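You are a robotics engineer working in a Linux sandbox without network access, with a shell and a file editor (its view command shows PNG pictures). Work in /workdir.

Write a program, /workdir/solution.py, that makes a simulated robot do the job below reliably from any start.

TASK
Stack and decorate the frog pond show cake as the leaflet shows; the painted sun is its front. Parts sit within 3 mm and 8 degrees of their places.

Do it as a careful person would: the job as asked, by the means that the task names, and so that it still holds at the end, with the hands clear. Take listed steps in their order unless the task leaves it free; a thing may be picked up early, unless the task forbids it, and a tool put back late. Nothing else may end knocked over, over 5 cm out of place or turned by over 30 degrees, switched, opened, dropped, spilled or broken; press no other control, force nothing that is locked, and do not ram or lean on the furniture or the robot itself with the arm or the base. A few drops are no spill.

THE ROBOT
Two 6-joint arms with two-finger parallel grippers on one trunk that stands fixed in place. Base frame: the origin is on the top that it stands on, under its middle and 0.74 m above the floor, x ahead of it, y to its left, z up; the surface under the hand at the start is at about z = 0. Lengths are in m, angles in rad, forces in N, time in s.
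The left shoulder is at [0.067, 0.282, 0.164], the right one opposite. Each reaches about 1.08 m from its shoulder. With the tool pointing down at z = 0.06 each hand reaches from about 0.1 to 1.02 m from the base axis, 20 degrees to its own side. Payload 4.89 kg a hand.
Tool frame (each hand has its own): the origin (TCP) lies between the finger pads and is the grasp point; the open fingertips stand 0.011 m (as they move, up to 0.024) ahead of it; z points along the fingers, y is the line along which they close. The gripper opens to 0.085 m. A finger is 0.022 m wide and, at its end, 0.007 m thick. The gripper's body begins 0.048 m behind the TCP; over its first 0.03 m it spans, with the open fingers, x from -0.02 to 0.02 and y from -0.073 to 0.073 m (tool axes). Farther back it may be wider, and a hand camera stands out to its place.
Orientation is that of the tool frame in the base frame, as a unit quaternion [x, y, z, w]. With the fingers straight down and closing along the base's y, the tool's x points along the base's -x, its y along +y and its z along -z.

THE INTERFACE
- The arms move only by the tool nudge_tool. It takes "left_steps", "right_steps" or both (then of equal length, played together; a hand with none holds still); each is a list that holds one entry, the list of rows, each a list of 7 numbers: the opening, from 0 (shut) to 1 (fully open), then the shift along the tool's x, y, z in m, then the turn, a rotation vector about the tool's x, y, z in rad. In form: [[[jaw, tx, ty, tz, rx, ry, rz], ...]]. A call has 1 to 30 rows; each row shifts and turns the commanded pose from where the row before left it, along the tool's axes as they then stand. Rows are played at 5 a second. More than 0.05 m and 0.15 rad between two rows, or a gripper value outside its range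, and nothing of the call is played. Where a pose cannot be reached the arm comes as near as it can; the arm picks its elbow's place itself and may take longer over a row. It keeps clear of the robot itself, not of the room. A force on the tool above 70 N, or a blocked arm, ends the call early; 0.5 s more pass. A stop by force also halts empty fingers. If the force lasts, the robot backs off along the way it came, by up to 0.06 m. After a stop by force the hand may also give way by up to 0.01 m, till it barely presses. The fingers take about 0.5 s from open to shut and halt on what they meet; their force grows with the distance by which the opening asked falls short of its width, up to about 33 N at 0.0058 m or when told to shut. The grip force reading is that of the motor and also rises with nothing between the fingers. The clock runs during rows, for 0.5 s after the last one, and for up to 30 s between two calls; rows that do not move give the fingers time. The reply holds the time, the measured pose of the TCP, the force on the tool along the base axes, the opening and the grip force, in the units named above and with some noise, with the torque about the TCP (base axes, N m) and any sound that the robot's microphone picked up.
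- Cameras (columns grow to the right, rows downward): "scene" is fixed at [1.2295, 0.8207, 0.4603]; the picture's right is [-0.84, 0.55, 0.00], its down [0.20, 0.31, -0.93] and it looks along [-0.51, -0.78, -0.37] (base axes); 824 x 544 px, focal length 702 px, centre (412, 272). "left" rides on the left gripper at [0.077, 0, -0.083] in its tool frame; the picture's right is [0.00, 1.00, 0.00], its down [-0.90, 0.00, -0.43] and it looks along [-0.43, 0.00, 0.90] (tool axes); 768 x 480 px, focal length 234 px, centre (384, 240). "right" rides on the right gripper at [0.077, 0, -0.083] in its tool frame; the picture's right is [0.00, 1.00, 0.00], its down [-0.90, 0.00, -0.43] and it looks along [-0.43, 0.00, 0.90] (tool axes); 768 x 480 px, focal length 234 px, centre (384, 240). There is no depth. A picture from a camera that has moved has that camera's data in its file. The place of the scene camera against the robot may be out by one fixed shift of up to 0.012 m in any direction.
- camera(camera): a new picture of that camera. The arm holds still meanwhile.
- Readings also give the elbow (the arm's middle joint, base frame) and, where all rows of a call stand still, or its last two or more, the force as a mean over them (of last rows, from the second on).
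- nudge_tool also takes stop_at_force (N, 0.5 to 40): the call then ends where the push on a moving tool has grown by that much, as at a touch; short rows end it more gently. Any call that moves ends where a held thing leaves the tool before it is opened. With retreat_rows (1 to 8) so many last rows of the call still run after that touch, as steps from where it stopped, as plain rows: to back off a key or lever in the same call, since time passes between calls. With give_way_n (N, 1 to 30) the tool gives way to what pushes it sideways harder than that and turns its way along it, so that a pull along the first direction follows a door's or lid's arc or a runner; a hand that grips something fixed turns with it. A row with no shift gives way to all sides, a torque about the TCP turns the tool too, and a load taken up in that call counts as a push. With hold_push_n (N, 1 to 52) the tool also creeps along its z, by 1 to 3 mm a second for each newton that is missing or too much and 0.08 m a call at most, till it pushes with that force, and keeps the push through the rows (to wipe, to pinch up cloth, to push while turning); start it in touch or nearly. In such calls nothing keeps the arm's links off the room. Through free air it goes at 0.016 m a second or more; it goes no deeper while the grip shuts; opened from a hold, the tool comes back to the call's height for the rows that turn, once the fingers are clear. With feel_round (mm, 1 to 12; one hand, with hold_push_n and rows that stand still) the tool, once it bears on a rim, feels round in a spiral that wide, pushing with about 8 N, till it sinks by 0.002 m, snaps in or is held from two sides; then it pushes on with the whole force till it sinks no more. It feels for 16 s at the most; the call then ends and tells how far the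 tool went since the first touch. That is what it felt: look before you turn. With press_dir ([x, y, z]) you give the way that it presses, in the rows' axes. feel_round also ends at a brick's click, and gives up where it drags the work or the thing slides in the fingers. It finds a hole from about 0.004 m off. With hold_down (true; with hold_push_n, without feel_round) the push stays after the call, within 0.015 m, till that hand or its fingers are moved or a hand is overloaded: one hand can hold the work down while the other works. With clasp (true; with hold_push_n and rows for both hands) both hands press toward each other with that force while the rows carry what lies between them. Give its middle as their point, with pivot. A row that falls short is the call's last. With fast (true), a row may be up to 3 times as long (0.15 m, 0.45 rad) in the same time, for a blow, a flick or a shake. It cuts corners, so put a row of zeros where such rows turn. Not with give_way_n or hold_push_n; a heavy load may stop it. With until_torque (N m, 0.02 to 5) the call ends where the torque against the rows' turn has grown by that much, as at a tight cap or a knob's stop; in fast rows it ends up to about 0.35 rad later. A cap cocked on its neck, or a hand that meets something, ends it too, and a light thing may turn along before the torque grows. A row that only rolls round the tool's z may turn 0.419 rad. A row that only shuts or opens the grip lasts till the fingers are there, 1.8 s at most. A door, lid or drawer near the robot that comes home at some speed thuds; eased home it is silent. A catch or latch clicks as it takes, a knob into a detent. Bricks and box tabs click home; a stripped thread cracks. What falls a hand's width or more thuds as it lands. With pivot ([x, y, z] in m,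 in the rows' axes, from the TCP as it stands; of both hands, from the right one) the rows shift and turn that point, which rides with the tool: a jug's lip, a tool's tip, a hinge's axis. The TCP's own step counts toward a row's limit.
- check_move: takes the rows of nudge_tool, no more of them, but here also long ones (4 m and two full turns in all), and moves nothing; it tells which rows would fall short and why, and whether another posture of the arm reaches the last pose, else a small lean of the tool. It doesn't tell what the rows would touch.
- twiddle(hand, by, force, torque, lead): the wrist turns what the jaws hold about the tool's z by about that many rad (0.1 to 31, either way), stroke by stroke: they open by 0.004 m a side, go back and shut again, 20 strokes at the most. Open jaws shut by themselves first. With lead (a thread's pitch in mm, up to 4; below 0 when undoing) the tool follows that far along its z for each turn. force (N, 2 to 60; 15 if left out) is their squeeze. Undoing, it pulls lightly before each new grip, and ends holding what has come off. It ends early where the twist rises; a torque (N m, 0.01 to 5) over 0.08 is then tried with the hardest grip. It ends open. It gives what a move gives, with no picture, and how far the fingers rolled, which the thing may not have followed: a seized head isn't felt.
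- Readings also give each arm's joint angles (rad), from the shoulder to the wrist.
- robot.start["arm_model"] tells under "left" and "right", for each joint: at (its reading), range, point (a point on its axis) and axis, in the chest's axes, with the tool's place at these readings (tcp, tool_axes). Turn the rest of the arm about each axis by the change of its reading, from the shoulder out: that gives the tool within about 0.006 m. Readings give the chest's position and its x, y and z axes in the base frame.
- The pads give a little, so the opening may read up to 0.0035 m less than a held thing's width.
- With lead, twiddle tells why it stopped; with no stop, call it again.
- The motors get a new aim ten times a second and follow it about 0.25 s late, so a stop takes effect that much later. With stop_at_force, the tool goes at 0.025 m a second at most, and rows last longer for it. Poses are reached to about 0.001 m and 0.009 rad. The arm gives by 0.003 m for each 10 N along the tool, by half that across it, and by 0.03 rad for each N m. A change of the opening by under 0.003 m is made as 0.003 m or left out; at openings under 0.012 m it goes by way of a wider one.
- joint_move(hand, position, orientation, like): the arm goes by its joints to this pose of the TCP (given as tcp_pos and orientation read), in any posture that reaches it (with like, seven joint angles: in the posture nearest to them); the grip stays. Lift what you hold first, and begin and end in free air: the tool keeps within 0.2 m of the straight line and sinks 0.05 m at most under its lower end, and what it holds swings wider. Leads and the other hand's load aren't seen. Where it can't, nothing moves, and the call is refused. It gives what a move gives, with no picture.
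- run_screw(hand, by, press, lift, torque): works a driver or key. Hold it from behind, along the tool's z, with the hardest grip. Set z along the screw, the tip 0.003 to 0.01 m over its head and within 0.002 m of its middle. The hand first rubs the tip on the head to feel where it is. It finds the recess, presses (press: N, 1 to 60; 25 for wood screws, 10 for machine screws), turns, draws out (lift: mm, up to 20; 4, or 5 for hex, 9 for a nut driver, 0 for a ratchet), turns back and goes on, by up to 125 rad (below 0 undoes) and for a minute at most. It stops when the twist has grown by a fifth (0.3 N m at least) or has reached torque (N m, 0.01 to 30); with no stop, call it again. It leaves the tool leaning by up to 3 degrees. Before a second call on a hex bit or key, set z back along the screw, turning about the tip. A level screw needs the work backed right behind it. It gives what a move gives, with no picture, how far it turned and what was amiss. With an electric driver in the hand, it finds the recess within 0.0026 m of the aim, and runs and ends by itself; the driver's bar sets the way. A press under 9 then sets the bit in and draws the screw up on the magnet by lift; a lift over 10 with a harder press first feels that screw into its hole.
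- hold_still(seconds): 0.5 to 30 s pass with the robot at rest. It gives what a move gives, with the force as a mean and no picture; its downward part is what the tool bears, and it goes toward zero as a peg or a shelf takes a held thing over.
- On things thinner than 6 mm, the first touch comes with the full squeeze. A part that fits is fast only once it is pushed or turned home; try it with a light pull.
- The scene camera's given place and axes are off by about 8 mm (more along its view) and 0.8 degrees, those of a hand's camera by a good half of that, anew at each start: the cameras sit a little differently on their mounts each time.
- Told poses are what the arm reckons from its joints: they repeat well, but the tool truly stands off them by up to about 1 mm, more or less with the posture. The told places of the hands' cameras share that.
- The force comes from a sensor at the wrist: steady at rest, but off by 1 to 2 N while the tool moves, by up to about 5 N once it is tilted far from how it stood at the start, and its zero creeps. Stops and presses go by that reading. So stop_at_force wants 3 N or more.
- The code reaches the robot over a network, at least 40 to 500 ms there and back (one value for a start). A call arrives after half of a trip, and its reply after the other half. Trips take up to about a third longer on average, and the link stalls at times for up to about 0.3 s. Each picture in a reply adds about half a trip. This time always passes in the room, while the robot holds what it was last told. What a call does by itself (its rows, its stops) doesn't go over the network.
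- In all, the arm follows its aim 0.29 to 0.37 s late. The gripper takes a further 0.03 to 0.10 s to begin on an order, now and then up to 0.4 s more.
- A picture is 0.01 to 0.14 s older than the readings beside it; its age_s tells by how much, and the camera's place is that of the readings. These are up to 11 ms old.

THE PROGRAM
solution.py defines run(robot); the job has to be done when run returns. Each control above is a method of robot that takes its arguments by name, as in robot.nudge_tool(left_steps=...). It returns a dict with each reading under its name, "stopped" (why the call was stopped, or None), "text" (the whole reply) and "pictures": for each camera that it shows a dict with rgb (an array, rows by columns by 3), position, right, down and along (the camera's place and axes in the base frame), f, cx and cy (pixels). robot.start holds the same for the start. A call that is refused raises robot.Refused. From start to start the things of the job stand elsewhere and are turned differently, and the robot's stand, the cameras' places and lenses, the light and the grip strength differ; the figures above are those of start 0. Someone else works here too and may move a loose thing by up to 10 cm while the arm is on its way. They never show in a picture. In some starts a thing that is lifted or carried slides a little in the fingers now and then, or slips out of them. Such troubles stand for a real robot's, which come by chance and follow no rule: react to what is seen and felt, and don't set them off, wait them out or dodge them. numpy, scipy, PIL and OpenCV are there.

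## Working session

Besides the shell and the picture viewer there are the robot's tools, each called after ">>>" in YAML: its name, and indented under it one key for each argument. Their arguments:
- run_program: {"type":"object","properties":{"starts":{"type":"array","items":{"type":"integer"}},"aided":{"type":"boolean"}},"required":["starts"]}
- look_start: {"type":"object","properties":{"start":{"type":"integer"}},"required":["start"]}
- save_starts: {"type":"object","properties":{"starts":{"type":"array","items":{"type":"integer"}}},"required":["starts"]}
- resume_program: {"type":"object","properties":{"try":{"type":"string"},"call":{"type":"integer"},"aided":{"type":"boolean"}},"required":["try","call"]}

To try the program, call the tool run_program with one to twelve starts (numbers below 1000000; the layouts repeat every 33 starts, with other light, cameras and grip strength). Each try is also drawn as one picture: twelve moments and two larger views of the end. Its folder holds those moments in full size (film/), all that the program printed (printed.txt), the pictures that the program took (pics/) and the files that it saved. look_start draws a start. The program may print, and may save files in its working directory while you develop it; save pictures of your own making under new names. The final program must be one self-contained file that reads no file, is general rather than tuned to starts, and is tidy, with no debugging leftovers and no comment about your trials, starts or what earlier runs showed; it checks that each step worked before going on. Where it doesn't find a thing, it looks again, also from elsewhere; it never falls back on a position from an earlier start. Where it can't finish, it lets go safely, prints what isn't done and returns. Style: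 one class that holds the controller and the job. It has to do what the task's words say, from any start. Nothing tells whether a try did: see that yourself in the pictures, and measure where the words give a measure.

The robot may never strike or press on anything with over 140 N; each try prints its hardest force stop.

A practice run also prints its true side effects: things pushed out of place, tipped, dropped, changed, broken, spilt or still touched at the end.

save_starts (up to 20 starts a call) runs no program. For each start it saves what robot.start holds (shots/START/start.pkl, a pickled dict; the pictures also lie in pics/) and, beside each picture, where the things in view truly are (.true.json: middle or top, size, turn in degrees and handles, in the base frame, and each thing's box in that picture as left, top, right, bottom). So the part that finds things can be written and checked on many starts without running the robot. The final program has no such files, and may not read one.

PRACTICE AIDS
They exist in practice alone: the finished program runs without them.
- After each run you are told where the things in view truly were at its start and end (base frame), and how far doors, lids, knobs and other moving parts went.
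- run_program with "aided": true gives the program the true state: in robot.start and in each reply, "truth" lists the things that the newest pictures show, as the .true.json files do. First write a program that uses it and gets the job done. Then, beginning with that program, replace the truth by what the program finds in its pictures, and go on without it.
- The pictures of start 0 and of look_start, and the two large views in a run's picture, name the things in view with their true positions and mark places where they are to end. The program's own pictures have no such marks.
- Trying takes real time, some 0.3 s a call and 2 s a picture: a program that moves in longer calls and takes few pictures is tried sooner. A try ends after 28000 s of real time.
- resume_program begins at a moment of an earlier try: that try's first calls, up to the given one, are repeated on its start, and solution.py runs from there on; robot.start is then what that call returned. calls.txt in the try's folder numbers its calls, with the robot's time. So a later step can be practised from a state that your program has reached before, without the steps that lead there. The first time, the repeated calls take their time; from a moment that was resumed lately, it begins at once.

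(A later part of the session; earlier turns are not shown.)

```bash
cd /workdir/dev; ls -la . src; wc -l src/*.py; cat mk.sh; cat src/00_head.py src/10_geom.py src/20_robot.py
```

```text
.:
total 156000
drwxr-xr-x 3 agent agent      4096 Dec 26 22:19 .
drwxr-xr-x 9 agent agent      4096 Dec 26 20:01 ..
-rw-r--r-- 1 agent agent      2166 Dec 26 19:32 ba.py
-rw-r--r-- 1 agent agent       184 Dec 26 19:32 calL0.npy
-rw-r--r-- 1 agent agent     95142 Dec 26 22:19 core.py
-rw-r--r-- 1 agent agent      2447 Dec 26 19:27 e1.py
-rw-r--r-- 1 agent agent      1483 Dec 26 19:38 e2.py
-rw-r--r-- 1 agent agent       317 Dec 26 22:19 ed.py
-rw-r--r-- 1 agent agent 159498695 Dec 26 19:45 fixed.pkl
-rw-r--r-- 1 agent agent      3197 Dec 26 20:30 hooks.py
-rw-r--r-- 1 agent agent       910 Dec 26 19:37 kin.py
-rw-r--r-- 1 agent agent      3345 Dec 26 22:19 lg.py
-rw-r--r-- 1 agent agent        83 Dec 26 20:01 m1.py
-rw-r--r-- 1 agent agent      2677 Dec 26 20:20 m2.py
-rw-r--r-- 1 agent agent       861 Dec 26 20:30 m3.py
-rw-r--r-- 1 agent agent      2140 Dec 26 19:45 meas.py
-rw-r--r-- 1 agent agent       163 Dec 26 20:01 mk.sh
-rw-r--r-- 1 agent agent        45 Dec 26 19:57 mkcore.sh
-rw-r--r-- 1 agent agent       893 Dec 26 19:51 mkview.py
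-rw-r--r-- 1 agent agent       944 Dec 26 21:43 o1.txt
-rw-r--r-- 1 agent agent      4399 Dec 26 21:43 opt.py
-rw-r--r-- 1 agent agent      2003 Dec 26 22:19 opt2.py
drwxr-xr-x 2 agent agent      4096 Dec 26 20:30 src
-rw-r--r-- 1 agent agent       373 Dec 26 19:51 t0.py
-rw-r--r-- 1 agent agent      2069 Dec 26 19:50 t1.py
-rw-r--r-- 1 agent agent      2355 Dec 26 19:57 t2.py
-rw-r--r-- 1 agent agent      1795 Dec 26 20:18 t3.py
-rw-r--r-- 1 agent agent       461 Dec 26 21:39 t4.py
-rw-r--r-- 1 agent agent      1868 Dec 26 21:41 t5.py
-rw-r--r-- 1 agent agent      1324 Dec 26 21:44 t6.py
-rw-r--r-- 1 agent agent       944 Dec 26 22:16 t7.py
-rw-r--r-- 1 agent agent      1225 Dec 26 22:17 t8.py
-rw-r--r-- 1 agent agent       589 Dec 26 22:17 t9.py
-rw-r--r-- 1 agent agent      2577 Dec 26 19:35 vu.py
-rw-r--r-- 1 agent agent      2022 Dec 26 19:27 xlib.py

src:
total 120
drwxr-xr-x 2 agent agent  4096 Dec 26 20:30 .
drwxr-xr-x 3 agent agent  4096 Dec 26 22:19 ..
-rw-r--r-- 1 agent agent   662 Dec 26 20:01 00_head.py
-rw-r--r-- 1 agent agent  4470 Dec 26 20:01 10_geom.py
-rw-r--r-- 1 agent agent  6839 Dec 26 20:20 20_robot.py
-rw-r--r-- 1 agent agent 10487 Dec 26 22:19 30_models.py
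-rw-r--r-- 1 agent agent 11518 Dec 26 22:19 40_vision.py
-rw-r--r-- 1 agent agent 10975 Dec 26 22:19 50_parts.py
-rw-r--r-- 1 agent agent 11646 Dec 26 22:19 60_motion.py
-rw-r--r-- 1 agent agent 10546 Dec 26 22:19 70_survey.py
-rw-r--r-- 1 agent agent  6875 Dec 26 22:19 75_watch.py
-rw-r--r-- 1 agent agent 21124 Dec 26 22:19 80_job.py
   22 src/00_head.py
  127 src/10_geom.py
  145 src/20_robot.py
  207 src/30_models.py
  245 src/40_vision.py
  201 src/50_parts.py
  241 src/60_motion.py
  187 src/70_survey.py
  122 src/75_watch.py
  403 src/80_job.py
 1900 total
cd /workdir/dev; cat src/*.py > core.py; cat core.py hooks.py $1 > ../solution.py; python -c "import py_compile;py_compile.compile('../solution.py',doraise=True)"
"""Stacks and decorates the frog pond show cake.

Each hand camera is first calibrated on the holes in the cake. Parts are found by fitting
drawn models to colour mattes, and every move is checked against a model of the table.
A part's frame has its origin at the tip of its peg and its z axis pointing up the part.
"""
from functools import lru_cache
from types import SimpleNamespace as Record

import cv2
import numpy as np
from scipy import ndimage
from scipy.optimize import least_squares
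from scipy.spatial.transform import Rotation

MM = 0.001
X, Y, Z = np.eye(3)
HANDS = {"left": 1, "right": -1}
OTHER = {"left": "right", "right": "left"}
OPEN = 0.085


# ---------------------------------------------------------------- geometry

def unit(v):
    return v / np.linalg.norm(v)


def turn(vector):
    """Matrix of a rotation vector."""
    return cv2.Rodrigues(np.asarray(vector, float))[0]


def turn_of(matrix):
    """Rotation vector of a matrix."""
    return Rotation.from_matrix(matrix).as_rotvec()


def angle_between(u, v):
    return np.arctan2(np.linalg.norm(np.cross(u, v)), u @ v)


def swing(u, v):
    """The least rotation that takes direction u to direction v."""
    axis = np.cross(u, v)
    if np.linalg.norm(axis) < 1e-9:
        axis = np.cross(u, X if abs(u[0]) < 0.9 else Y)
    return turn(unit(axis) * angle_between(u, v))


def pose(position=(0, 0, 0), rotation=np.eye(3)):
    matrix = np.eye(4)
    matrix[:3, :3], matrix[:3, 3] = rotation, position
    return matrix


def inverse(frame):
    return pose(-frame[:3, :3].T @ frame[:3, 3], frame[:3, :3].T)


def carry(frame, points):
    """Points given in a frame, in the frame's parent."""
    return np.asarray(points) @ frame[:3, :3].T + frame[:3, 3]


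def shifted(frame, shift):
    return pose(frame[:3, 3] + shift, frame[:3, :3])


def backed(frame, distance):
    """A tool pose drawn back along its own axis."""
    return shifted(frame, -distance * frame[:3, 2])


def heading(frame):
    return np.arctan2(frame[1, 0], frame[0, 0])


def level(angle):
    """The level direction at this angle from x."""
    return np.array([np.cos(angle), np.sin(angle), 0.0])


def pointing_down(yaw):
    return turn(Z * yaw) @ np.diag([-1.0, 1.0, -1.0])


def line(start, end, step=0.045, turn_step=0.135):
    """Poses on the straight way from one pose to another, without the first."""
    spin = turn_of(start[:3, :3].T @ end[:3, :3])
    way = end[:3, 3] - start[:3, 3]
    count = 1 + int(max(np.linalg.norm(way) / step, np.linalg.norm(spin) / turn_step))
    return [pose(start[:3, 3] + way * t, start[:3, :3] @ turn(spin * t))
            for t in np.arange(1, count + 1) / count]


def ring(radius, height, count=24):
    angles = np.arange(count) * 2 * np.pi / count
    return np.stack([radius * np.cos(angles), radius * np.sin(angles), np.full(count, height)], 1)


def solid(frame, half, colours=()):
    """A box (three half sizes) or an upright cylinder (radius, half height) about a frame."""
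    return Record(frame=frame, half=np.array(half, float), colours=colours, reach=np.linalg.norm(half))


def distance_to(body, points):
    """Signed distance of points from a solid."""
    local = (points - body.frame[:3, 3]) @ body.frame[:3, :3]
    if len(body.half) == 2:
        local = np.stack([np.hypot(local[..., 0], local[..., 1]), local[..., 2]], -1)
    out = np.abs(local) - body.half
    return np.linalg.norm(np.maximum(out, 0), axis=-1) + np.minimum(out.max(-1), 0)


def entry(body, origin, rays, margin):
    """How far along rays they enter a solid that is grown by a margin; infinite where they miss."""
    start = (origin - body.frame[:3, 3]) @ body.frame[:3, :3]
    local = rays @ body.frame[:3, :3] + 1e-12
    half = body.half + margin
    flat = slice(2, 3) if len(half) == 2 else slice(0, 3)
    middle, depth = -start[flat] / local[:, flat], half[flat.start - 3:] / np.abs(local[:, flat])
    near, far = (middle - depth).max(1), (middle + depth).min(1)
    if len(half) == 2:
        square = (local[:, :2] ** 2).sum(1)
        middle = -local[:, :2] @ start[:2] / square
        depth = np.sqrt(np.maximum(middle ** 2 - (start[:2] @ start[:2] - half[0] ** 2) / square, 0))
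        near, far = np.maximum(near, middle - depth), np.minimum(far, middle + depth)
    return np.where((0 < near) & (near < far), near, np.inf)


def clearances(balls, bodies, cap):
    """Distances of balls (x, y, z, radius) from those solids that are nearer than a cap, and the cap."""
    points, radii = balls[:, :3], balls[:, 3]
    middles = np.array([body.frame[:3, 3] for body in bodies])
    apart = np.linalg.norm(middles - np.clip(middles, points.min(0), points.max(0)), axis=1)
    limit = cap + radii.max()
    return np.minimum([cap] + [(distance_to(body, points) - radii).min()
                               for body, distance in zip(bodies, apart) if distance < body.reach + limit], cap)


def balls_at(frame, balls):
    return np.column_stack([carry(frame, balls[:, :3]), balls[:, 3]])


def chain(start, end, radius, count):
    return np.column_stack([np.linspace(start, end, count), np.full(count, radius)])


# ---------------------------------------------------------------- the arms' shape

SHOULDER = np.array([0.06, 0.42, 0.164])
UPPER_ARM, FOREARM, WRIST_SIDE, WRIST_LINK, TOOL_LENGTH = 0.425, 0.392, 0.134, 0.1, 0.242
CAMERA_IN_TOOL = np.array([0.077, 0.0, -0.083])
BEST_SIGHT = np.array([-0.26, 0.0, 0.966])
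ARM_CLEARANCE = 0.012


def joints_for(hand, tool, slack=False):
    """Elbow-up posture for a tool pose, or None.

    It is given as the arm's bearing, the upper arm's lean, the elbow's bend,
    the wrist's pitch, its turn to the side and its roll.
    """
    side, along = HANDS[hand], tool[:3, 2]
    wrist = tool[:3, 3] - TOOL_LENGTH * along - SHOULDER * (1, side, 1)
    radius = np.hypot(wrist[0], wrist[1])
    if radius < (0.15 if slack else 0.25):
        return None
    bearing = np.arctan2(wrist[1], wrist[0]) + side * np.arcsin(WRIST_SIDE / radius)
    ahead, across = level(bearing), level(bearing + np.pi / 2)
    sideways = np.arcsin(np.clip(along @ across, -1, 1))
    pitch = np.arctan2(-along @ ahead, -along[2])
    link = ahead * np.cos(pitch) - Z * np.sin(pitch)
    out, up = (wrist - WRIST_LINK * link) @ ahead, (wrist - WRIST_LINK * link)[2]
    cosine = (out ** 2 + up ** 2 - UPPER_ARM ** 2 - FOREARM ** 2) / (2 * UPPER_ARM * FOREARM)
    if not slack and not -0.9 < cosine < 0.95:
        return None
    bend = np.arccos(np.clip(cosine, -1, 1))
    lean = np.arctan2(out, up) - np.arctan2(FOREARM * np.sin(bend), UPPER_ARM + FOREARM * cosine)
    roll = np.arctan2(tool[:3, 1] @ link, -tool[:3, 0] @ link)
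    joints = np.array([bearing, lean, bend, pitch, sideways, roll])
    return joints if slack or within_limits(joints) else None


def within_limits(joints, slack=False):
    _, lean, bend, pitch, sideways, roll = joints
    more = 0.04 * slack
    return abs(roll) < 2.85 + more and abs(sideways) < 1.2 + more and -0.3 - more < lean + bend - pitch < 3.9 + more


def strain(joints):
    """A cost for postures that are stretched, leaning or twisted."""
    _, _, bend, pitch, sideways, roll = joints
    return 0.3 * (pitch ** 2 + sideways ** 2) + 0.02 * roll ** 2 + 2 * max(0.7 - bend, 0) ** 2


def arm_at(hand, joints):
    """The tool's pose in a posture, and balls that fill the arm."""
    bearing, lean, bend, pitch, sideways, roll = joints
    side = HANDS[hand]
    ahead, across = level(bearing), level(bearing + np.pi / 2)
    inward = -side * across
    shoulder = SHOULDER * (1, side, 1)
    elbow = shoulder + UPPER_ARM * (ahead * np.sin(lean) + Z * np.cos(lean))
    cuff = elbow + FOREARM * (ahead * np.sin(lean + bend) + Z * np.cos(lean + bend))
    link = ahead * np.cos(pitch) - Z * np.sin(pitch)
    along = np.cos(sideways) * (-Z * np.cos(pitch) - ahead * np.sin(pitch)) + np.sin(sideways) * across
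    knuckle = cuff + WRIST_SIDE * inward
    wrist = knuckle + WRIST_LINK * link
    across_tool = np.cross(link, along)
    x_axis = -link * np.cos(roll) + across_tool * np.sin(roll)
    tool = pose(wrist + TOOL_LENGTH * along, np.column_stack([x_axis, np.cross(along, x_axis), along]))
    doubt = 0.003 / np.clip(bend, 0.2, 1)
    balls = np.vstack([
        chain(shoulder + 0.138 * inward, elbow + 0.138 * inward, 0.047 + doubt, 22),
        chain(elbow + 0.027 * inward, elbow + 0.147 * inward, 0.06 + doubt, 5),
        chain(elbow + 0.007 * inward, cuff + 0.007 * inward, 0.042, 14),
        chain(cuff - 0.013 * inward, knuckle, 0.043, 6),
        chain(knuckle - 0.015 * link, wrist, 0.043, 5),
        chain(wrist - 0.02 * along, wrist + 0.115 * along, 0.043, 7)])
    return tool, balls


def arm_solids(hand, joints):
    """Coarse solids round an arm and its gripper."""
    tool, balls = arm_at(hand, joints)
    return [solid(pose(ball[:3]), (ball[3], ball[3]), ALL_COLOURS) for ball in balls[::3]] + [
        solid(tool @ pose((0.018, 0, -0.05)), (0.078, 0.075, 0.075), ALL_COLOURS)]


def raised(hand, joints, height):
    """A posture leant back at the shoulder till the tool is about that high."""
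    _, lean, bend, *_ = joints
    lever = UPPER_ARM * np.sin(lean) + FOREARM * np.sin(lean + bend)
    return joints - np.eye(6)[1] * np.clip((height - arm_at(hand, joints)[0][2, 3]) / max(lever, 0.25), 0, 0.7)


def joint_path(postures):
    """Closely spaced postures along straight stretches between some."""
    for start, end in zip(postures, postures[1:]):
        count = int(np.ceil(np.linalg.norm((end - start) * (0.8, 0.8, 0.5, 0.3, 0.3, 0.2)) / 0.013))
        yield from np.linspace(start, end, count + 1)[1:]


def thinned(start, poses):
    """Those of closely spaced poses that make full rows."""
    kept = [start]
    for this, following in zip(poses, poses[1:]):
        if len(line(kept[-1], following)) > 1:
            kept.append(this)
    return kept[1:] + poses[-1:]


def tip_reach(gap):
    """How far the fingertips stand ahead of the TCP at an opening."""
    return np.sqrt(0.0575 ** 2 - (gap / 2 - 0.0057) ** 2) - 0.033


def gripper_blocks(gap):
    """The gripper as sheared blocks: x range, front and rear (y, y, z), point spacing, margin."""
    inner, tip = gap / 2 / MM, tip_reach(gap) / MM
    crank = np.array([62, -np.interp(gap, (0, 0.035, OPEN), (64, 73, 88))])
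    fingers = [
        ((-11, 11), (inner, inner + 7.5, tip), (inner, inner + 7.5, tip - 37), 5, 0),
        ((-9, 9), (inner + 7.5, inner + 12, tip - 6), (inner + 7.5, inner + 13, tip - 37), 6, 0),
        ((-14, 14), (inner, inner + 14, tip - 37), (inner, inner + 32, tip - 46), 7, 1),
        ((-17, 17), (inner, inner + 32, tip - 46), (7, crank[0] + 6, crank[1]), 10, 1)]
    blocks = fingers + [(x, (-a[0], -a[1], a[2]), (-b[0], -b[1], b[2]), step, margin)
                        for x, a, b, step, margin in fingers]
    return blocks + [
        ((-20, 20), (-24, 24, -48), (-44, 44, -90), 14, 1),
        ((-30, 30), (-30, 30, -100), (-30, 30, -125), 20, 4),
        ((-57, -33), (-19, 19, -83), (-19, 19, -125), 14, 3),
        ((62, 94), (-14, 14, -84), (-14, 14, -116), 16, 3)]


def block_points(block, dense):
    """Points over a gripper block's skin, or only its corners."""
    x, front, rear, step, _ = block
    sizes = x[1] - x[0], max(abs(front[1] - front[0]), abs(rear[1] - rear[0])), front[2] - rear[2]
    counts = [2 + int(size / step - 0.01) if dense else 2 for size in sizes]
    share = np.indices(counts).reshape(3, -1).T / (np.array(counts) - 1)
    u, v, w = share[np.any(share % 1 == 0, axis=1)].T
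    near, far, depth = np.outer(front, 1 - w) + np.outer(rear, w)
    return np.column_stack([x[0] + u * (x[1] - x[0]), near + v * (far - near), depth]) * MM


@lru_cache(maxsize=None)
def gripper_balls(gap_mm):
    parts = [(block_points(block, True), block[4] * MM) for block in gripper_blocks(gap_mm * MM)]
    return np.vstack([np.column_stack([points, np.full(len(points), margin)]) for points, margin in parts])
```

```bash
cd /workdir/dev; cat src/30_models.py src/40_vision.py
```

```text
# ---------------------------------------------------------------- the things of the job

# A colour is a box in (log red/green, log blue/green, brightness), each taken against the
# table's pink, with the softness of its edges.
COLOURS = {
    "green": ((-9, -0.28), (-9, -0.22), (0.0, 9), 0.20),
    "magenta": ((0.15, 0.5), (-0.01, 0.25), (0.08, 9), 0.10),
    "crimson": ((0.33, 9), (0.16, 9), (-1, 9), 0.12),
    "white": ((-0.42, -0.055), (-0.13, 0.14), (0.0, 9), 0.06),
    "brown": ((0.11, 9), (-9, -0.09), (0.0, 0.62), 0.08),
    "teal": ((-9, -0.5), (-0.13, 0.12), (0.3, 9), 0.05),
    "yellow": ((-0.26, -0.02), (-9, -0.28), (0.4, 9), 0.05),
    "rose": ((0.075, 9), (-0.01, 9), (0.0, 9), 0.05),
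    "pond": ((-9, -0.24), (-9, 9), (0.3, 9), 0.05),
    "wood": ((-0.06, 0.16), (-9, -0.17), (0.4, 9), 0.03),
    "table": ((-0.07, 0.09), (-0.07, 0.07), (0.3, 9), 0.02),
}
ALL_COLOURS = tuple(COLOURS)


def holes_round(radius, degrees, bore, height=0.0):
    """Holes on a circle, each as (x, y, z, radius)."""
    return [(*(radius * level(np.radians(angle)) + Z * height), bore) for angle in degrees]


NARROW_BORE, WIDE_BORE = 0.0032, 0.0062

# The cake's frame lies in its top, with y toward the bank and the sun at -y.
CAKE_TOP, CAKE_RADIUS, DRUM_RADIUS = 0.082, 0.096, 0.121
BANK = holes_round(0.068, range(38, 143, 26), 0.03)
PILLAR_HOLES = holes_round(0.0396, (45, 135, 225, 315), WIDE_BORE)
PAD_HOLES = holes_round(0.077, (0, 216, 288), NARROW_BORE)
LILY_HOLES = holes_round(0.077, (180, 252, 324), NARROW_BORE)
BULRUSH_HOLES = holes_round(0.077, (90, 58, 122), NARROW_BORE)
CAKE_HOLES = PILLAR_HOLES + PAD_HOLES + LILY_HOLES + BULRUSH_HOLES
PILLAR_TOPS = holes_round(0.0396, (45, 135, 225, 315), 0.0052, 0.050)
TIER_HOLES = holes_round(0.040, (0, 90, 180, 270), NARROW_BORE, 0.062)
CANDLE_HOLES = holes_round(0.040, (0, 90, 180, 270), NARROW_BORE, 0.104)
FROG_HOLE = (0, 0, 0.150, WIDE_BORE)
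DOWEL_TOP = (0, 0, 0.135)
LEAFLET_SIZE, LEAFLET_LEAN = (0.424, 0.306), np.radians(30)
BOARDS = [
    Record(half=(0.119, 0.089), height=0.024,
           holes=[(x, y, 0, NARROW_BORE) for x in (-0.093, 0.031, 0.093) for y in (-0.062, 0, 0.062)]
           + [(-0.031, 0, 0, WIDE_BORE)]),
    Record(half=(0.104, 0.049), height=0.028,
           holes=[(x, y, 0, WIDE_BORE if x < 0 else NARROW_BORE)
                  for x in (-0.081, -0.027, 0.027, 0.081) for y in (-0.027, 0.027)])]


def turned(colour, *profile, share=1.0):
    """A convex turned shape from (radius, height) pairs in mm."""
    return np.vstack([ring(radius, height) for radius, height in profile]) * MM, colour, share


def egg(colour, middle, radii, share=1.0):
    """An ellipsoid, in mm."""
    ball = np.vstack([ring(np.cos(a), np.sin(a), 14) for a in np.linspace(-1.4, 1.4, 8)])
    return (ball * radii + middle) * MM, colour, share


def peg(radius, length):
    return turned("white", (radius * 0.6, 0), (radius, 3.5), (radius, length))


SPINS = np.radians(np.arange(0, 360, 15))


def kind(name, colours, shapes, hull, sure=0.6, **more):
    """A kind of part: its look, its hull as cylinders (radius, from, to) in mm, and a likeness that leaves no doubt."""
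    hull = np.array(hull) * MM
    points = np.vstack([shape[0] for shape in shapes])
    ends = np.cumsum([0] + [len(shape[0]) for shape in shapes])
    middle = Z * hull[:, 2].max() / 2
    skin = np.vstack([ring(radius, height, 8 + int(radius / MM)) for radius, low, high in hull
                      for height in np.linspace(low, high, 2 + int((high - low) / 0.008))])
    return Record(name=name, colours=colours, shapes=shapes, hull=hull, points=points, middle=middle,
                  balls=np.column_stack([skin, np.zeros(len(skin))]),
                  spans=[slice(*span) for span in zip(ends, ends[1:])],
                  middles=np.array([shape[0].mean(0) for shape in shapes]),
                  radius=np.linalg.norm(points - middle, axis=1).max(), height=hull[:, 2].max(),
                  sure=sure, likeness=0.75 * sure,
                  **{"round": True, "signs": colours[:1], "doubt": 0.06, "bore": NARROW_BORE, "spins": SPINS, **more})


PILLAR = kind(
    "pillar", ("white",),
    [turned("white", (3, 0), (4.7, 3.5), (4.7, 18)), turned("white", (10.3, 18), (10.3, 21.7)),
     turned("white", (6.2, 21.7), (6.2, 58.4)), turned("white", (9.5, 58.4), (9.5, 68.2))],
    [(6, 0, 18), (10.5, 18, 22), (7.5, 22, 56), (10, 56, 68)], seen_at=36 * MM, lying=(90,),
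    sure=0.72, width=20.4 * MM, grip_at=62 * MM, depth=10 * MM, peg=18 * MM, bore=WIDE_BORE)
PAD = kind(
    "lily pad", ("green", "white"),
    [peg(3, 18), turned("green", (10, 18), (14.6, 20.3), (15.2, 28.2))],
    [(3, 0, 18), (15.5, 18, 28)], seen_at=23 * MM, lying=(57, 90, 180),
    sure=0.68, width=30.6 * MM, grip_at=24 * MM, depth=3.4 * MM, peg=18 * MM)
LILY = kind(
    "water lily", ("magenta", "green", "white"),
    [peg(3, 18), turned("green", (5.1, 18), (9, 21.5), (9, 22.5)),
     turned("magenta", (8, 22.9), (11.9, 26.3), (11.9, 27.7)),
     turned("magenta", (7, 27.7), (10.1, 32.7)), egg(None, (0, 0, 31.1), (5.6, 5.6, 1))],
    [(3, 0, 18), (14, 18, 35)], seen_at=27 * MM, lying=(65, 90, 180),
    sure=0.55, signs=("magenta", "green"), width=28 * MM, grip_at=26 * MM, depth=5 * MM, peg=18 * MM)
BULRUSH = kind(
    "bulrush", ("brown", "green"),
    [turned(None, (1.8, 0), (3, 3.5), (3, 16)), turned("green", (4.7, 16), (4.7, 17.9), (1.5, 24)),
     turned("green", (1.5, 24), (1.5, 52.8)), turned("brown", (3, 52.8), (5.5, 56.4), (5.5, 79.3), (3, 82.9)),
     turned("green", (1.2, 82.9), (0.7, 90.1))],
    [(3, 0, 16), (6, 16, 22), (3, 22, 52), (6, 52, 82), (1.5, 82, 91)], seen_at=67 * MM, lying=(90,),
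    sure=0.42, width=12.5 * MM, grip_at=68 * MM, depth=12 * MM, peg=16 * MM)
CANDLE = kind(
    "candle", ("crimson",),
    [peg(3, 16), turned("white", (6.5, 16), (7, 20.4)), turned("crimson", (4.1, 20.4), (4.1, 59.5), share=0.85)],
    [(3, 0, 16), (7, 16, 21), (5, 21, 62)], seen_at=40 * MM, lying=(92,),
    sure=0.42, width=10.1 * MM, grip_at=52 * MM, depth=10 * MM, peg=16 * MM)
FROG = kind(
    "frog", ("green",),
    [peg(6, 14), egg("green", (0, 4.1, 25.6), (15.2, 13.9, 8.9)), egg("green", (0, -5.5, 33.8), (14, 11.2, 7.8))]
    + [shape for side in (-1, 1) for shape in (
        egg("green", (side * 7.5, -6.2, 43.2), 3.9), egg("white", (side * 7.5, -10.8, 43.5), 2.2),
        egg("green", (side * 12.7, 4.2, 18.9), (5.1, 10.6, 5.8)), egg("green", (side * 9.8, -11.6, 15), (4.5, 4.5, 3)))],
    [(6, 0, 12), (19, 12, 34), (15, 34, 48)], seen_at=28 * MM, lying=(75,),
    width=35.3 * MM, grip_at=26 * MM, depth=8 * MM, peg=12 * MM, bore=WIDE_BORE, round=False, spins=(0, np.pi))
MIDDLE_TIER = kind(
    "middle tier", ("yellow",),
    [turned("white", (56, 8), (56, 11.7)), turned("yellow", (50.4, 11.7), (50.4, 59.5), share=0.5),
     turned("white", (49.8, 59.5), (49.8, 61.4)), turned("yellow", (48.2, 61.4), (48.2, 62)),
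     turned("white", (5.5, 62), (5.5, 93.5))],
    [(46, 0, 8), (56, 8, 15), (52, 15, 63), (6, 63, 93)], seen_at=58 * MM, lying=(),
    width=12 * MM, grip_at=80 * MM, depth=11 * MM, peg=8 * MM, bore=None, doubt=1)
SMALL_TIER = kind(
    "small tier", ("rose",),
    [turned("white", (26.5, 0), (26.5, 5)), turned("rose", (24.9, 5), (24.9, 43.8)),
     turned("white", (27.2, 43.8), (27.2, 45.3)), turned("rose", (23.8, 45.3), (23.8, 46))],
    [(27, 0, 46)], seen_at=34 * MM, lying=(90,),
    width=53.5 * MM, grip_at=30 * MM, depth=10 * MM, peg=31 * MM, bore=None, doubt=0.1)
STOCK = [(MIDDLE_TIER, 1), (SMALL_TIER, 1), (BULRUSH, 3), (CANDLE, 4), (PILLAR, 4),
         (LILY, 3), (PAD, 3), (FROG, 1)]


def hull_of(part_kind, frame):
    colours = {shape[1] for shape in part_kind.shapes if shape[1]}
    if colours & {"magenta", "rose", "crimson"}:
        colours |= {"magenta", "rose"}
    colours.add("teal")
    return [solid(frame @ pose(Z * (low + high) / 2), (radius, (high - low) / 2), tuple(colours))
            for radius, low, high in part_kind.hull]


def upright(frame):
    return frame[2, 2] > 0.9


def spun(frame, angle):
    return frame @ pose(rotation=turn(Z * angle))


# Each grip is (effort, lean of the part in the hand, slide along the pads, share of the full depth).
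GRIPS = sorted((1.2 * lean ** 2 + 30 * abs(slide) + 1.2 * (1 - share), lean, slide, share)
               for lean in np.radians(np.arange(-120, 121, 15))
               for slide in (0, -0.006, 0.006) for share in (1, 0.6, 0.3))


def grip_on(part_kind, lean, slide, share):
    """A part's frame in the tool's, for one of the grips."""
    point = (slide, 0, tip_reach(part_kind.width) - share * part_kind.depth)
    return pose(point, turn(Y * lean) @ pointing_down(0)) @ pose(-Z * part_kind.grip_at)


def grip_spins(part):
    """The turns about its axis at which a part may be taken: a lying one only with level fingers."""
    x, y, z = part.frame[2, :3]
    return part.kind.spins if abs(z) > 0.9 else np.array([0, np.pi]) - np.arctan2(y, x)


def standoff(part_kind, in_hand):
    """How far short of home a pegged part is let go, so that the fingertips stay off the surface."""
    tips = carry(inverse(in_hand), [(x, 0, tip_reach(part_kind.width)) for x in (-0.011, 0.011)])
    return max(0, part_kind.peg + 2.5 * MM - tips[:, 2].min()) if part_kind.bore else 0


def site_for(part_kind, base, mouth, marks, spins=SPINS):
    """A place for a part on a base. Its foot enters at the point `mouth`; the holes `marks` show the way."""
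    return Record(kind=part_kind, base=base, seat=pose(np.array(mouth[:3]) - Z * part_kind.peg), marks=marks,
                  spins=spins, depth=part_kind.peg, filled=False)


def seats_of(sites):
    """All frames that a part may take in some sites, each with its site."""
    return [(site, spun(site.base.frame @ site.seat, spin)) for site in sites for spin in site.spins]


def release_pose(site, seat, in_hand):
    """The tool's pose for letting go of a part in a seat."""
    return shifted(seat, Z * (standoff(site.kind, in_hand) if site.depth else 0)) @ inverse(in_hand)


def sits_in(part, site):
    """Whether a part is in its place in a site."""
    off = inverse(site.base.frame @ site.seat) @ part.frame
    return (np.linalg.norm(carry(off, Z * part.kind.seen_at) - Z * part.kind.seen_at) < 3 * MM
            and angle_between(Z, off[:3, 2]) < 0.1 and (part.kind.round or abs(heading(off)) < 0.09))


PECKS = [np.zeros(3)] + [point for radius, count in ((0.0017, 6), (0.0033, 12)) for point in ring(radius, 0, count)]


# ---------------------------------------------------------------- pictures

def chroma_of(rgb):
    image = rgb.astype(np.float32) + 4
    return np.dstack([np.log(image[..., 0] / image[..., 1]), np.log(image[..., 2] / image[..., 1]),
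                      image[..., 1]])


def tint_of(rgb):
    """The colour of the pink table in a picture."""
    colour = chroma_of(cv2.blur(rgb, (5, 5))[::3, ::3]).reshape(-1, 3)
    pink = (np.abs(colour[:, 0] - 0.24) < 0.16) & (np.abs(colour[:, 1]) < 0.18) & (colour[:, 2] > 90)
    return np.median(colour[pink], 0) if pink.sum() > 300 else np.array([0.2, 0.0, 170.0])


def view_of(picture):
    """A picture with its camera, and its colours taken against the table's."""
    left, _, right = np.linalg.svd(np.column_stack([picture[axis] for axis in ("right", "down", "along")]))
    frame = pose(picture["position"], left @ right)
    tint, colour = tint_of(picture["rgb"]), chroma_of(picture["rgb"])
    colour[..., :2] -= tint[:2]
    colour[..., 2] /= tint[2]
    return Record(told=frame, frame=frame, f=picture["f"], centre=np.array([picture["cx"], picture["cy"]]) - 0.5,
                  colour=colour, free=np.ones(colour.shape[:2], np.uint8),
                  unclipped=(picture["rgb"][..., 0] < 252).astype(np.uint8))


def matte(colour, name):
    """How far each pixel is of a colour, from 0 to 1."""
    *limits, soft = COLOURS[name]
    result = np.ones(colour.shape[:-1], np.float32)
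    for channel, (low, high) in enumerate(limits):
        inside = np.minimum(colour[..., channel] - low, high - colour[..., channel])
        result *= np.clip(inside / soft + 0.5, 0, 1)
    return result


def project(view, points):
    local = (points - view.frame[:3, 3]) @ view.frame[:3, :3]
    return view.centre + view.f * local[..., :2] / np.maximum(local[..., 2:], 0.01)


def sight(view, pixel):
    """The direction in which a pixel looks."""
    return unit(view.frame[:3, :3] @ np.append((pixel - view.centre) / view.f, 1))


def shows(view, point, reach=0.0):
    """Whether a point, or one within reach of it, lies in the picture and clear of the gripper."""
    points = point + reach * np.array([(0, 0, 0), (1, 0, 0), (-1, 0, 0), (0, 1, 0), (0, -1, 0)]) @ view.frame[:3, :3].T
    return ndimage.map_coordinates(view.free, project(view, points)[:, ::-1].T, order=0).any()


def paint(image, pixels, value):
    """Fill the convex hull of some pixel positions."""
    hull = cv2.convexHull((np.clip(pixels, -30000, 30000) * 8).round().astype(np.int32))
    cv2.fillConvexPoly(image, hull, value, cv2.LINE_8, 3)


def plan_view(view, frame, half, step):
    """A view resampled on a frame's xy plane: colours, where they are valid, and the points."""
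    xs, ys = (np.arange(-size, size + step / 2, step) for size in half)
    points = carry(frame, np.dstack([*np.meshgrid(xs, ys), np.zeros((len(ys), len(xs)))]))
    pixels = project(view, points).astype(np.float32)
    colour = cv2.remap(view.colour, pixels, None, cv2.INTER_LINEAR)
    return colour, cv2.remap(view.free, pixels, None, cv2.INTER_NEAREST) > 0, points


def opened(mask, size):
    disc = cv2.getStructuringElement(cv2.MORPH_ELLIPSE, (size, size))
    return cv2.morphologyEx(mask.astype(np.uint8), cv2.MORPH_OPEN, disc) > 0


def regions(mask):
    """The connected regions of a mask, largest first."""
    labels, count = ndimage.label(mask)
    sizes = np.bincount(labels.ravel(), minlength=count + 1)[1:]
    return (labels == 1 + index for index in np.argsort(-sizes))


def rectangle(points):
    """Least rectangle round points on a level: its frame, with x the long way, and half sizes."""
    (x, y), sizes, degrees = cv2.minAreaRect(points[:, :2].astype(np.float32) / MM)
    yaw = np.radians(degrees) + (np.pi / 2 if sizes[0] < sizes[1] else 0)
    return pose((x * MM, y * MM, points[0, 2]), turn(Z * yaw)), np.sort(sizes)[::-1] * MM / 2


def find_hole(view, frame, hole, search):
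    """The pixel at the middle of a dark hole that is expected at a place in a frame, or None."""
    *place, bore = hole
    size, step = bore + search + 2 * MM, 0.3 * MM
    colour, valid, points = plan_view(view, frame @ pose(place), (size, size), step)
    bright = colour[..., 2]
    if not valid.all():
        return None
    ground = np.percentile(bright, 75)
    best = None
    for region in regions(bright < 0.66 * ground):
        share = region.sum() * step ** 2 / (np.pi * bore ** 2)
        if share < 0.45:
            break
        wide = cv2.dilate(region.astype(np.uint8), np.ones((9, 9))) > 0
        rim = (cv2.dilate(wide.astype(np.uint8), np.ones((3, 3))) > 0) & ~wide
        spread = np.linalg.eigvalsh(np.cov(np.argwhere(region).T))
        touches = region[[0, -1]].any() or region[:, [0, -1]].any()
        if share > 1.5 or touches or spread[1] > 1.5 * spread[0] or bright[rim].min() < 0.72 * ground:
            continue
        weight = wide * np.clip((0.84 - bright / np.median(bright[rim])) / 0.3, 0, 1)
        middle = np.tensordot(weight, points, 2) / weight.sum()
        off = np.linalg.norm(middle - carry(frame, place))
        if best is None or off < best[0]:
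            best = off, middle
    return None if best is None else project(view, best[1])


def moved_level(frame, change):
    """A frame shifted by three numbers and turned about the vertical by a fourth."""
    return pose(frame[:3, 3] + change[:3], turn(Z * change[3]) @ frame[:3, :3])


def spot_holes(views, frame, holes, search):
    """The holes of a pattern that views show, each as (view, point in the pattern, pixel)."""
    found = [(view, np.array(hole[:3]), find_hole(view, frame, hole, search))
             for view in views for hole in holes]
    return [item for item in found if item[2] is not None]


def hole_misses(found, frame):
    return np.concatenate([project(view, carry(frame, point)) - pixel for view, point, pixel in found])


def fit_holes(views, frame, holes, searches=(0.004, 0.002), leeway=(0.05, 0.05, 0.02, 0.5)):
    """Fit a level pattern of holes to views: its frame and the holes that agree with it."""
    start, found = frame, []
    for search in searches:
        found = spot_holes(views, frame, holes, search)
        if not found:
            return start, []
        fit = least_squares(
            lambda amounts: np.append(hole_misses(found, moved_level(start, amounts * leeway)), 0.2 * amounts),
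            np.zeros(4), loss="soft_l1", f_scale=0.5)
        frame = moved_level(start, fit.x * leeway)
    return frame, [item for item in found if np.linalg.norm(hole_misses([item], frame)) < 1.5]


def fit_mount(found, frame):
    """A camera's error on its mount, a pattern's frame and the miss, from holes seen in several views."""
    def misses(change):
        for view, _, _ in found:
            view.frame = view.told @ pose(change[4:7], turn(change[7:]))
        return np.append(hole_misses(found, moved_level(frame, change)), 30 * change[4:])

    change = np.zeros(10)
    for scale in (3, 0.3):
        change = least_squares(misses, change, loss="cauchy", f_scale=scale, x_scale=0.001).x
    return pose(change[4:7], turn(change[7:])), moved_level(frame, change), np.percentile(np.abs(misses(change)), 80)


def find_cake(view):
    """The cake's rough frame from the colours of its top, or None."""
    step = 0.003
    colour, valid, points = plan_view(view, pose((0.75, 0, CAKE_TOP)), (0.4, 0.45), step)
    top = (matte(colour, "pond") > 0.5) & valid
    size = 2 * int(0.09 / step) + 1
    disc = cv2.getStructuringElement(cv2.MORPH_ELLIPSE, (size, size)).astype(np.float32)
    cover = cv2.filter2D(top.astype(np.float32), -1, disc / disc.sum(), borderType=cv2.BORDER_CONSTANT)
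    if cover.max() < 0.25:
        return None
    middle = points[np.unravel_index(cover.argmax(), cover.shape)]
    inside = np.linalg.norm(points - middle, axis=-1) < CAKE_RADIUS
    bank = opened(top & inside & (colour[..., 1] < -0.17) & (colour[..., 0] > -0.5), 3)
    if not bank.any():
        return None
    back = points[next(regions(bank))].mean(0) - middle
    return pose(middle, turn(Z * (np.arctan2(back[1], back[0]) - np.pi / 2)))


def cake_in(view, yaw=None, holes=CAKE_HOLES):
    """The cake's frame by the holes in one view, and those holes; its turn may be given roughly."""
    frame = find_cake(view)
    if frame is None:
        return None, []
    yaws = heading(frame) + np.radians((0, -10, 10, -20, 20, -30, 30, -40, 40)) if yaw is None else [yaw]
    return max((fit_holes([view], pose(frame[:3, 3], turn(Z * yaw)), holes, (0.009, 0.003)) for yaw in yaws),
               key=lambda fit: len(fit[1]))


def table_plan(views, name, height=0.0, step=0.003):
    """Where views show a colour on a level, where they show anything, and the points."""
    votes = seen = 0
    for view in views:
        colour, valid, points = plan_view(view, pose((0.7, 0, height)), (0.55, 0.9), step)
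        votes, seen = votes + valid * matte(colour, name), seen + valid
    return votes / np.maximum(seen, 1), seen > 0, points


def find_table(views):
    """The table's frame, with x along it toward the left, and its half sizes; or None."""
    share, _, points = table_plan(views, "table")
    region = next(regions(opened(share > 0.4, 5)), None)
    if region is None:
        return None
    frame, half = rectangle(points[region])
    return (frame if frame[1, 0] > 0 else frame @ pose(rotation=turn(Z * np.pi))), half


def find_leaflet(view, table, half, cake):
    """The frame at the middle of the leaflet's foot, with x toward the reader, and its doubt; or None."""
    colour, valid, points = plan_view(view, pose(cake[:3, 3] * (1, 1, 0) - 0.27 * X), (0.16, 0.4), 0.002)
    on_table = np.abs(carry(inverse(table), points)[..., 0]) < half[0] - 0.02
    off_cake = np.linalg.norm((points - cake[:3, 3])[..., :2], axis=-1) > 0.135
    paper = valid & on_table & off_cake & (matte(colour, "table") < 0.5)
    plain = ndimage.binary_fill_holes(paper & (np.abs(colour[..., 1]) < 0.2))
    region = next(regions(ndimage.binary_opening(plain, np.ones((11, 11)))), None)
    if region is None:
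        return None
    columns = np.flatnonzero(region.any(1))
    front = np.array([points[row, np.flatnonzero(region[row])[-1], :2] for row in columns])
    best = np.zeros(len(front), bool)
    for first in range(0, len(front) - 60, 8):
        along = unit(front[first + 60] - front[first])
        near = np.abs((front - front[first]) @ (along[1], -along[0])) < 0.003
        best = max(best, near, key=np.sum)
    if best.sum() < 100:
        return None
    foot = front[best]
    slope, offset = np.polyfit(foot[:, 1], foot[:, 0], 1)
    doubt = abs(np.ptp(foot[:, 1]) * np.hypot(1, slope) - LEAFLET_SIZE[0]) / 2
    y = (foot[:, 1].min() + foot[:, 1].max()) / 2
    return Record(frame=pose((offset + slope * y, y, 0), turn(-Z * np.arctan(slope))), doubt=doubt) if doubt < 0.05 else None


def find_board(views, board):
    """The frame in the top of a wooden board, or None."""
    share, _, points = table_plan(views, "wood", board.height)
    for region in regions(opened(ndimage.binary_closing(share > 0.5, iterations=2), 5)):
        frame, half = rectangle(points[region])
        if np.abs(half - board.half).max() < 0.015:
            fits = [fit_holes(views, frame @ pose(rotation=turn(Z * yaw)), board.holes, (0.008, 0.003))
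                    for yaw in (0, np.pi)]
            fitted, found = max(fits, key=lambda fit: len(fit[1]))
            return fitted if len(found) >= 4 else frame
    return None
```

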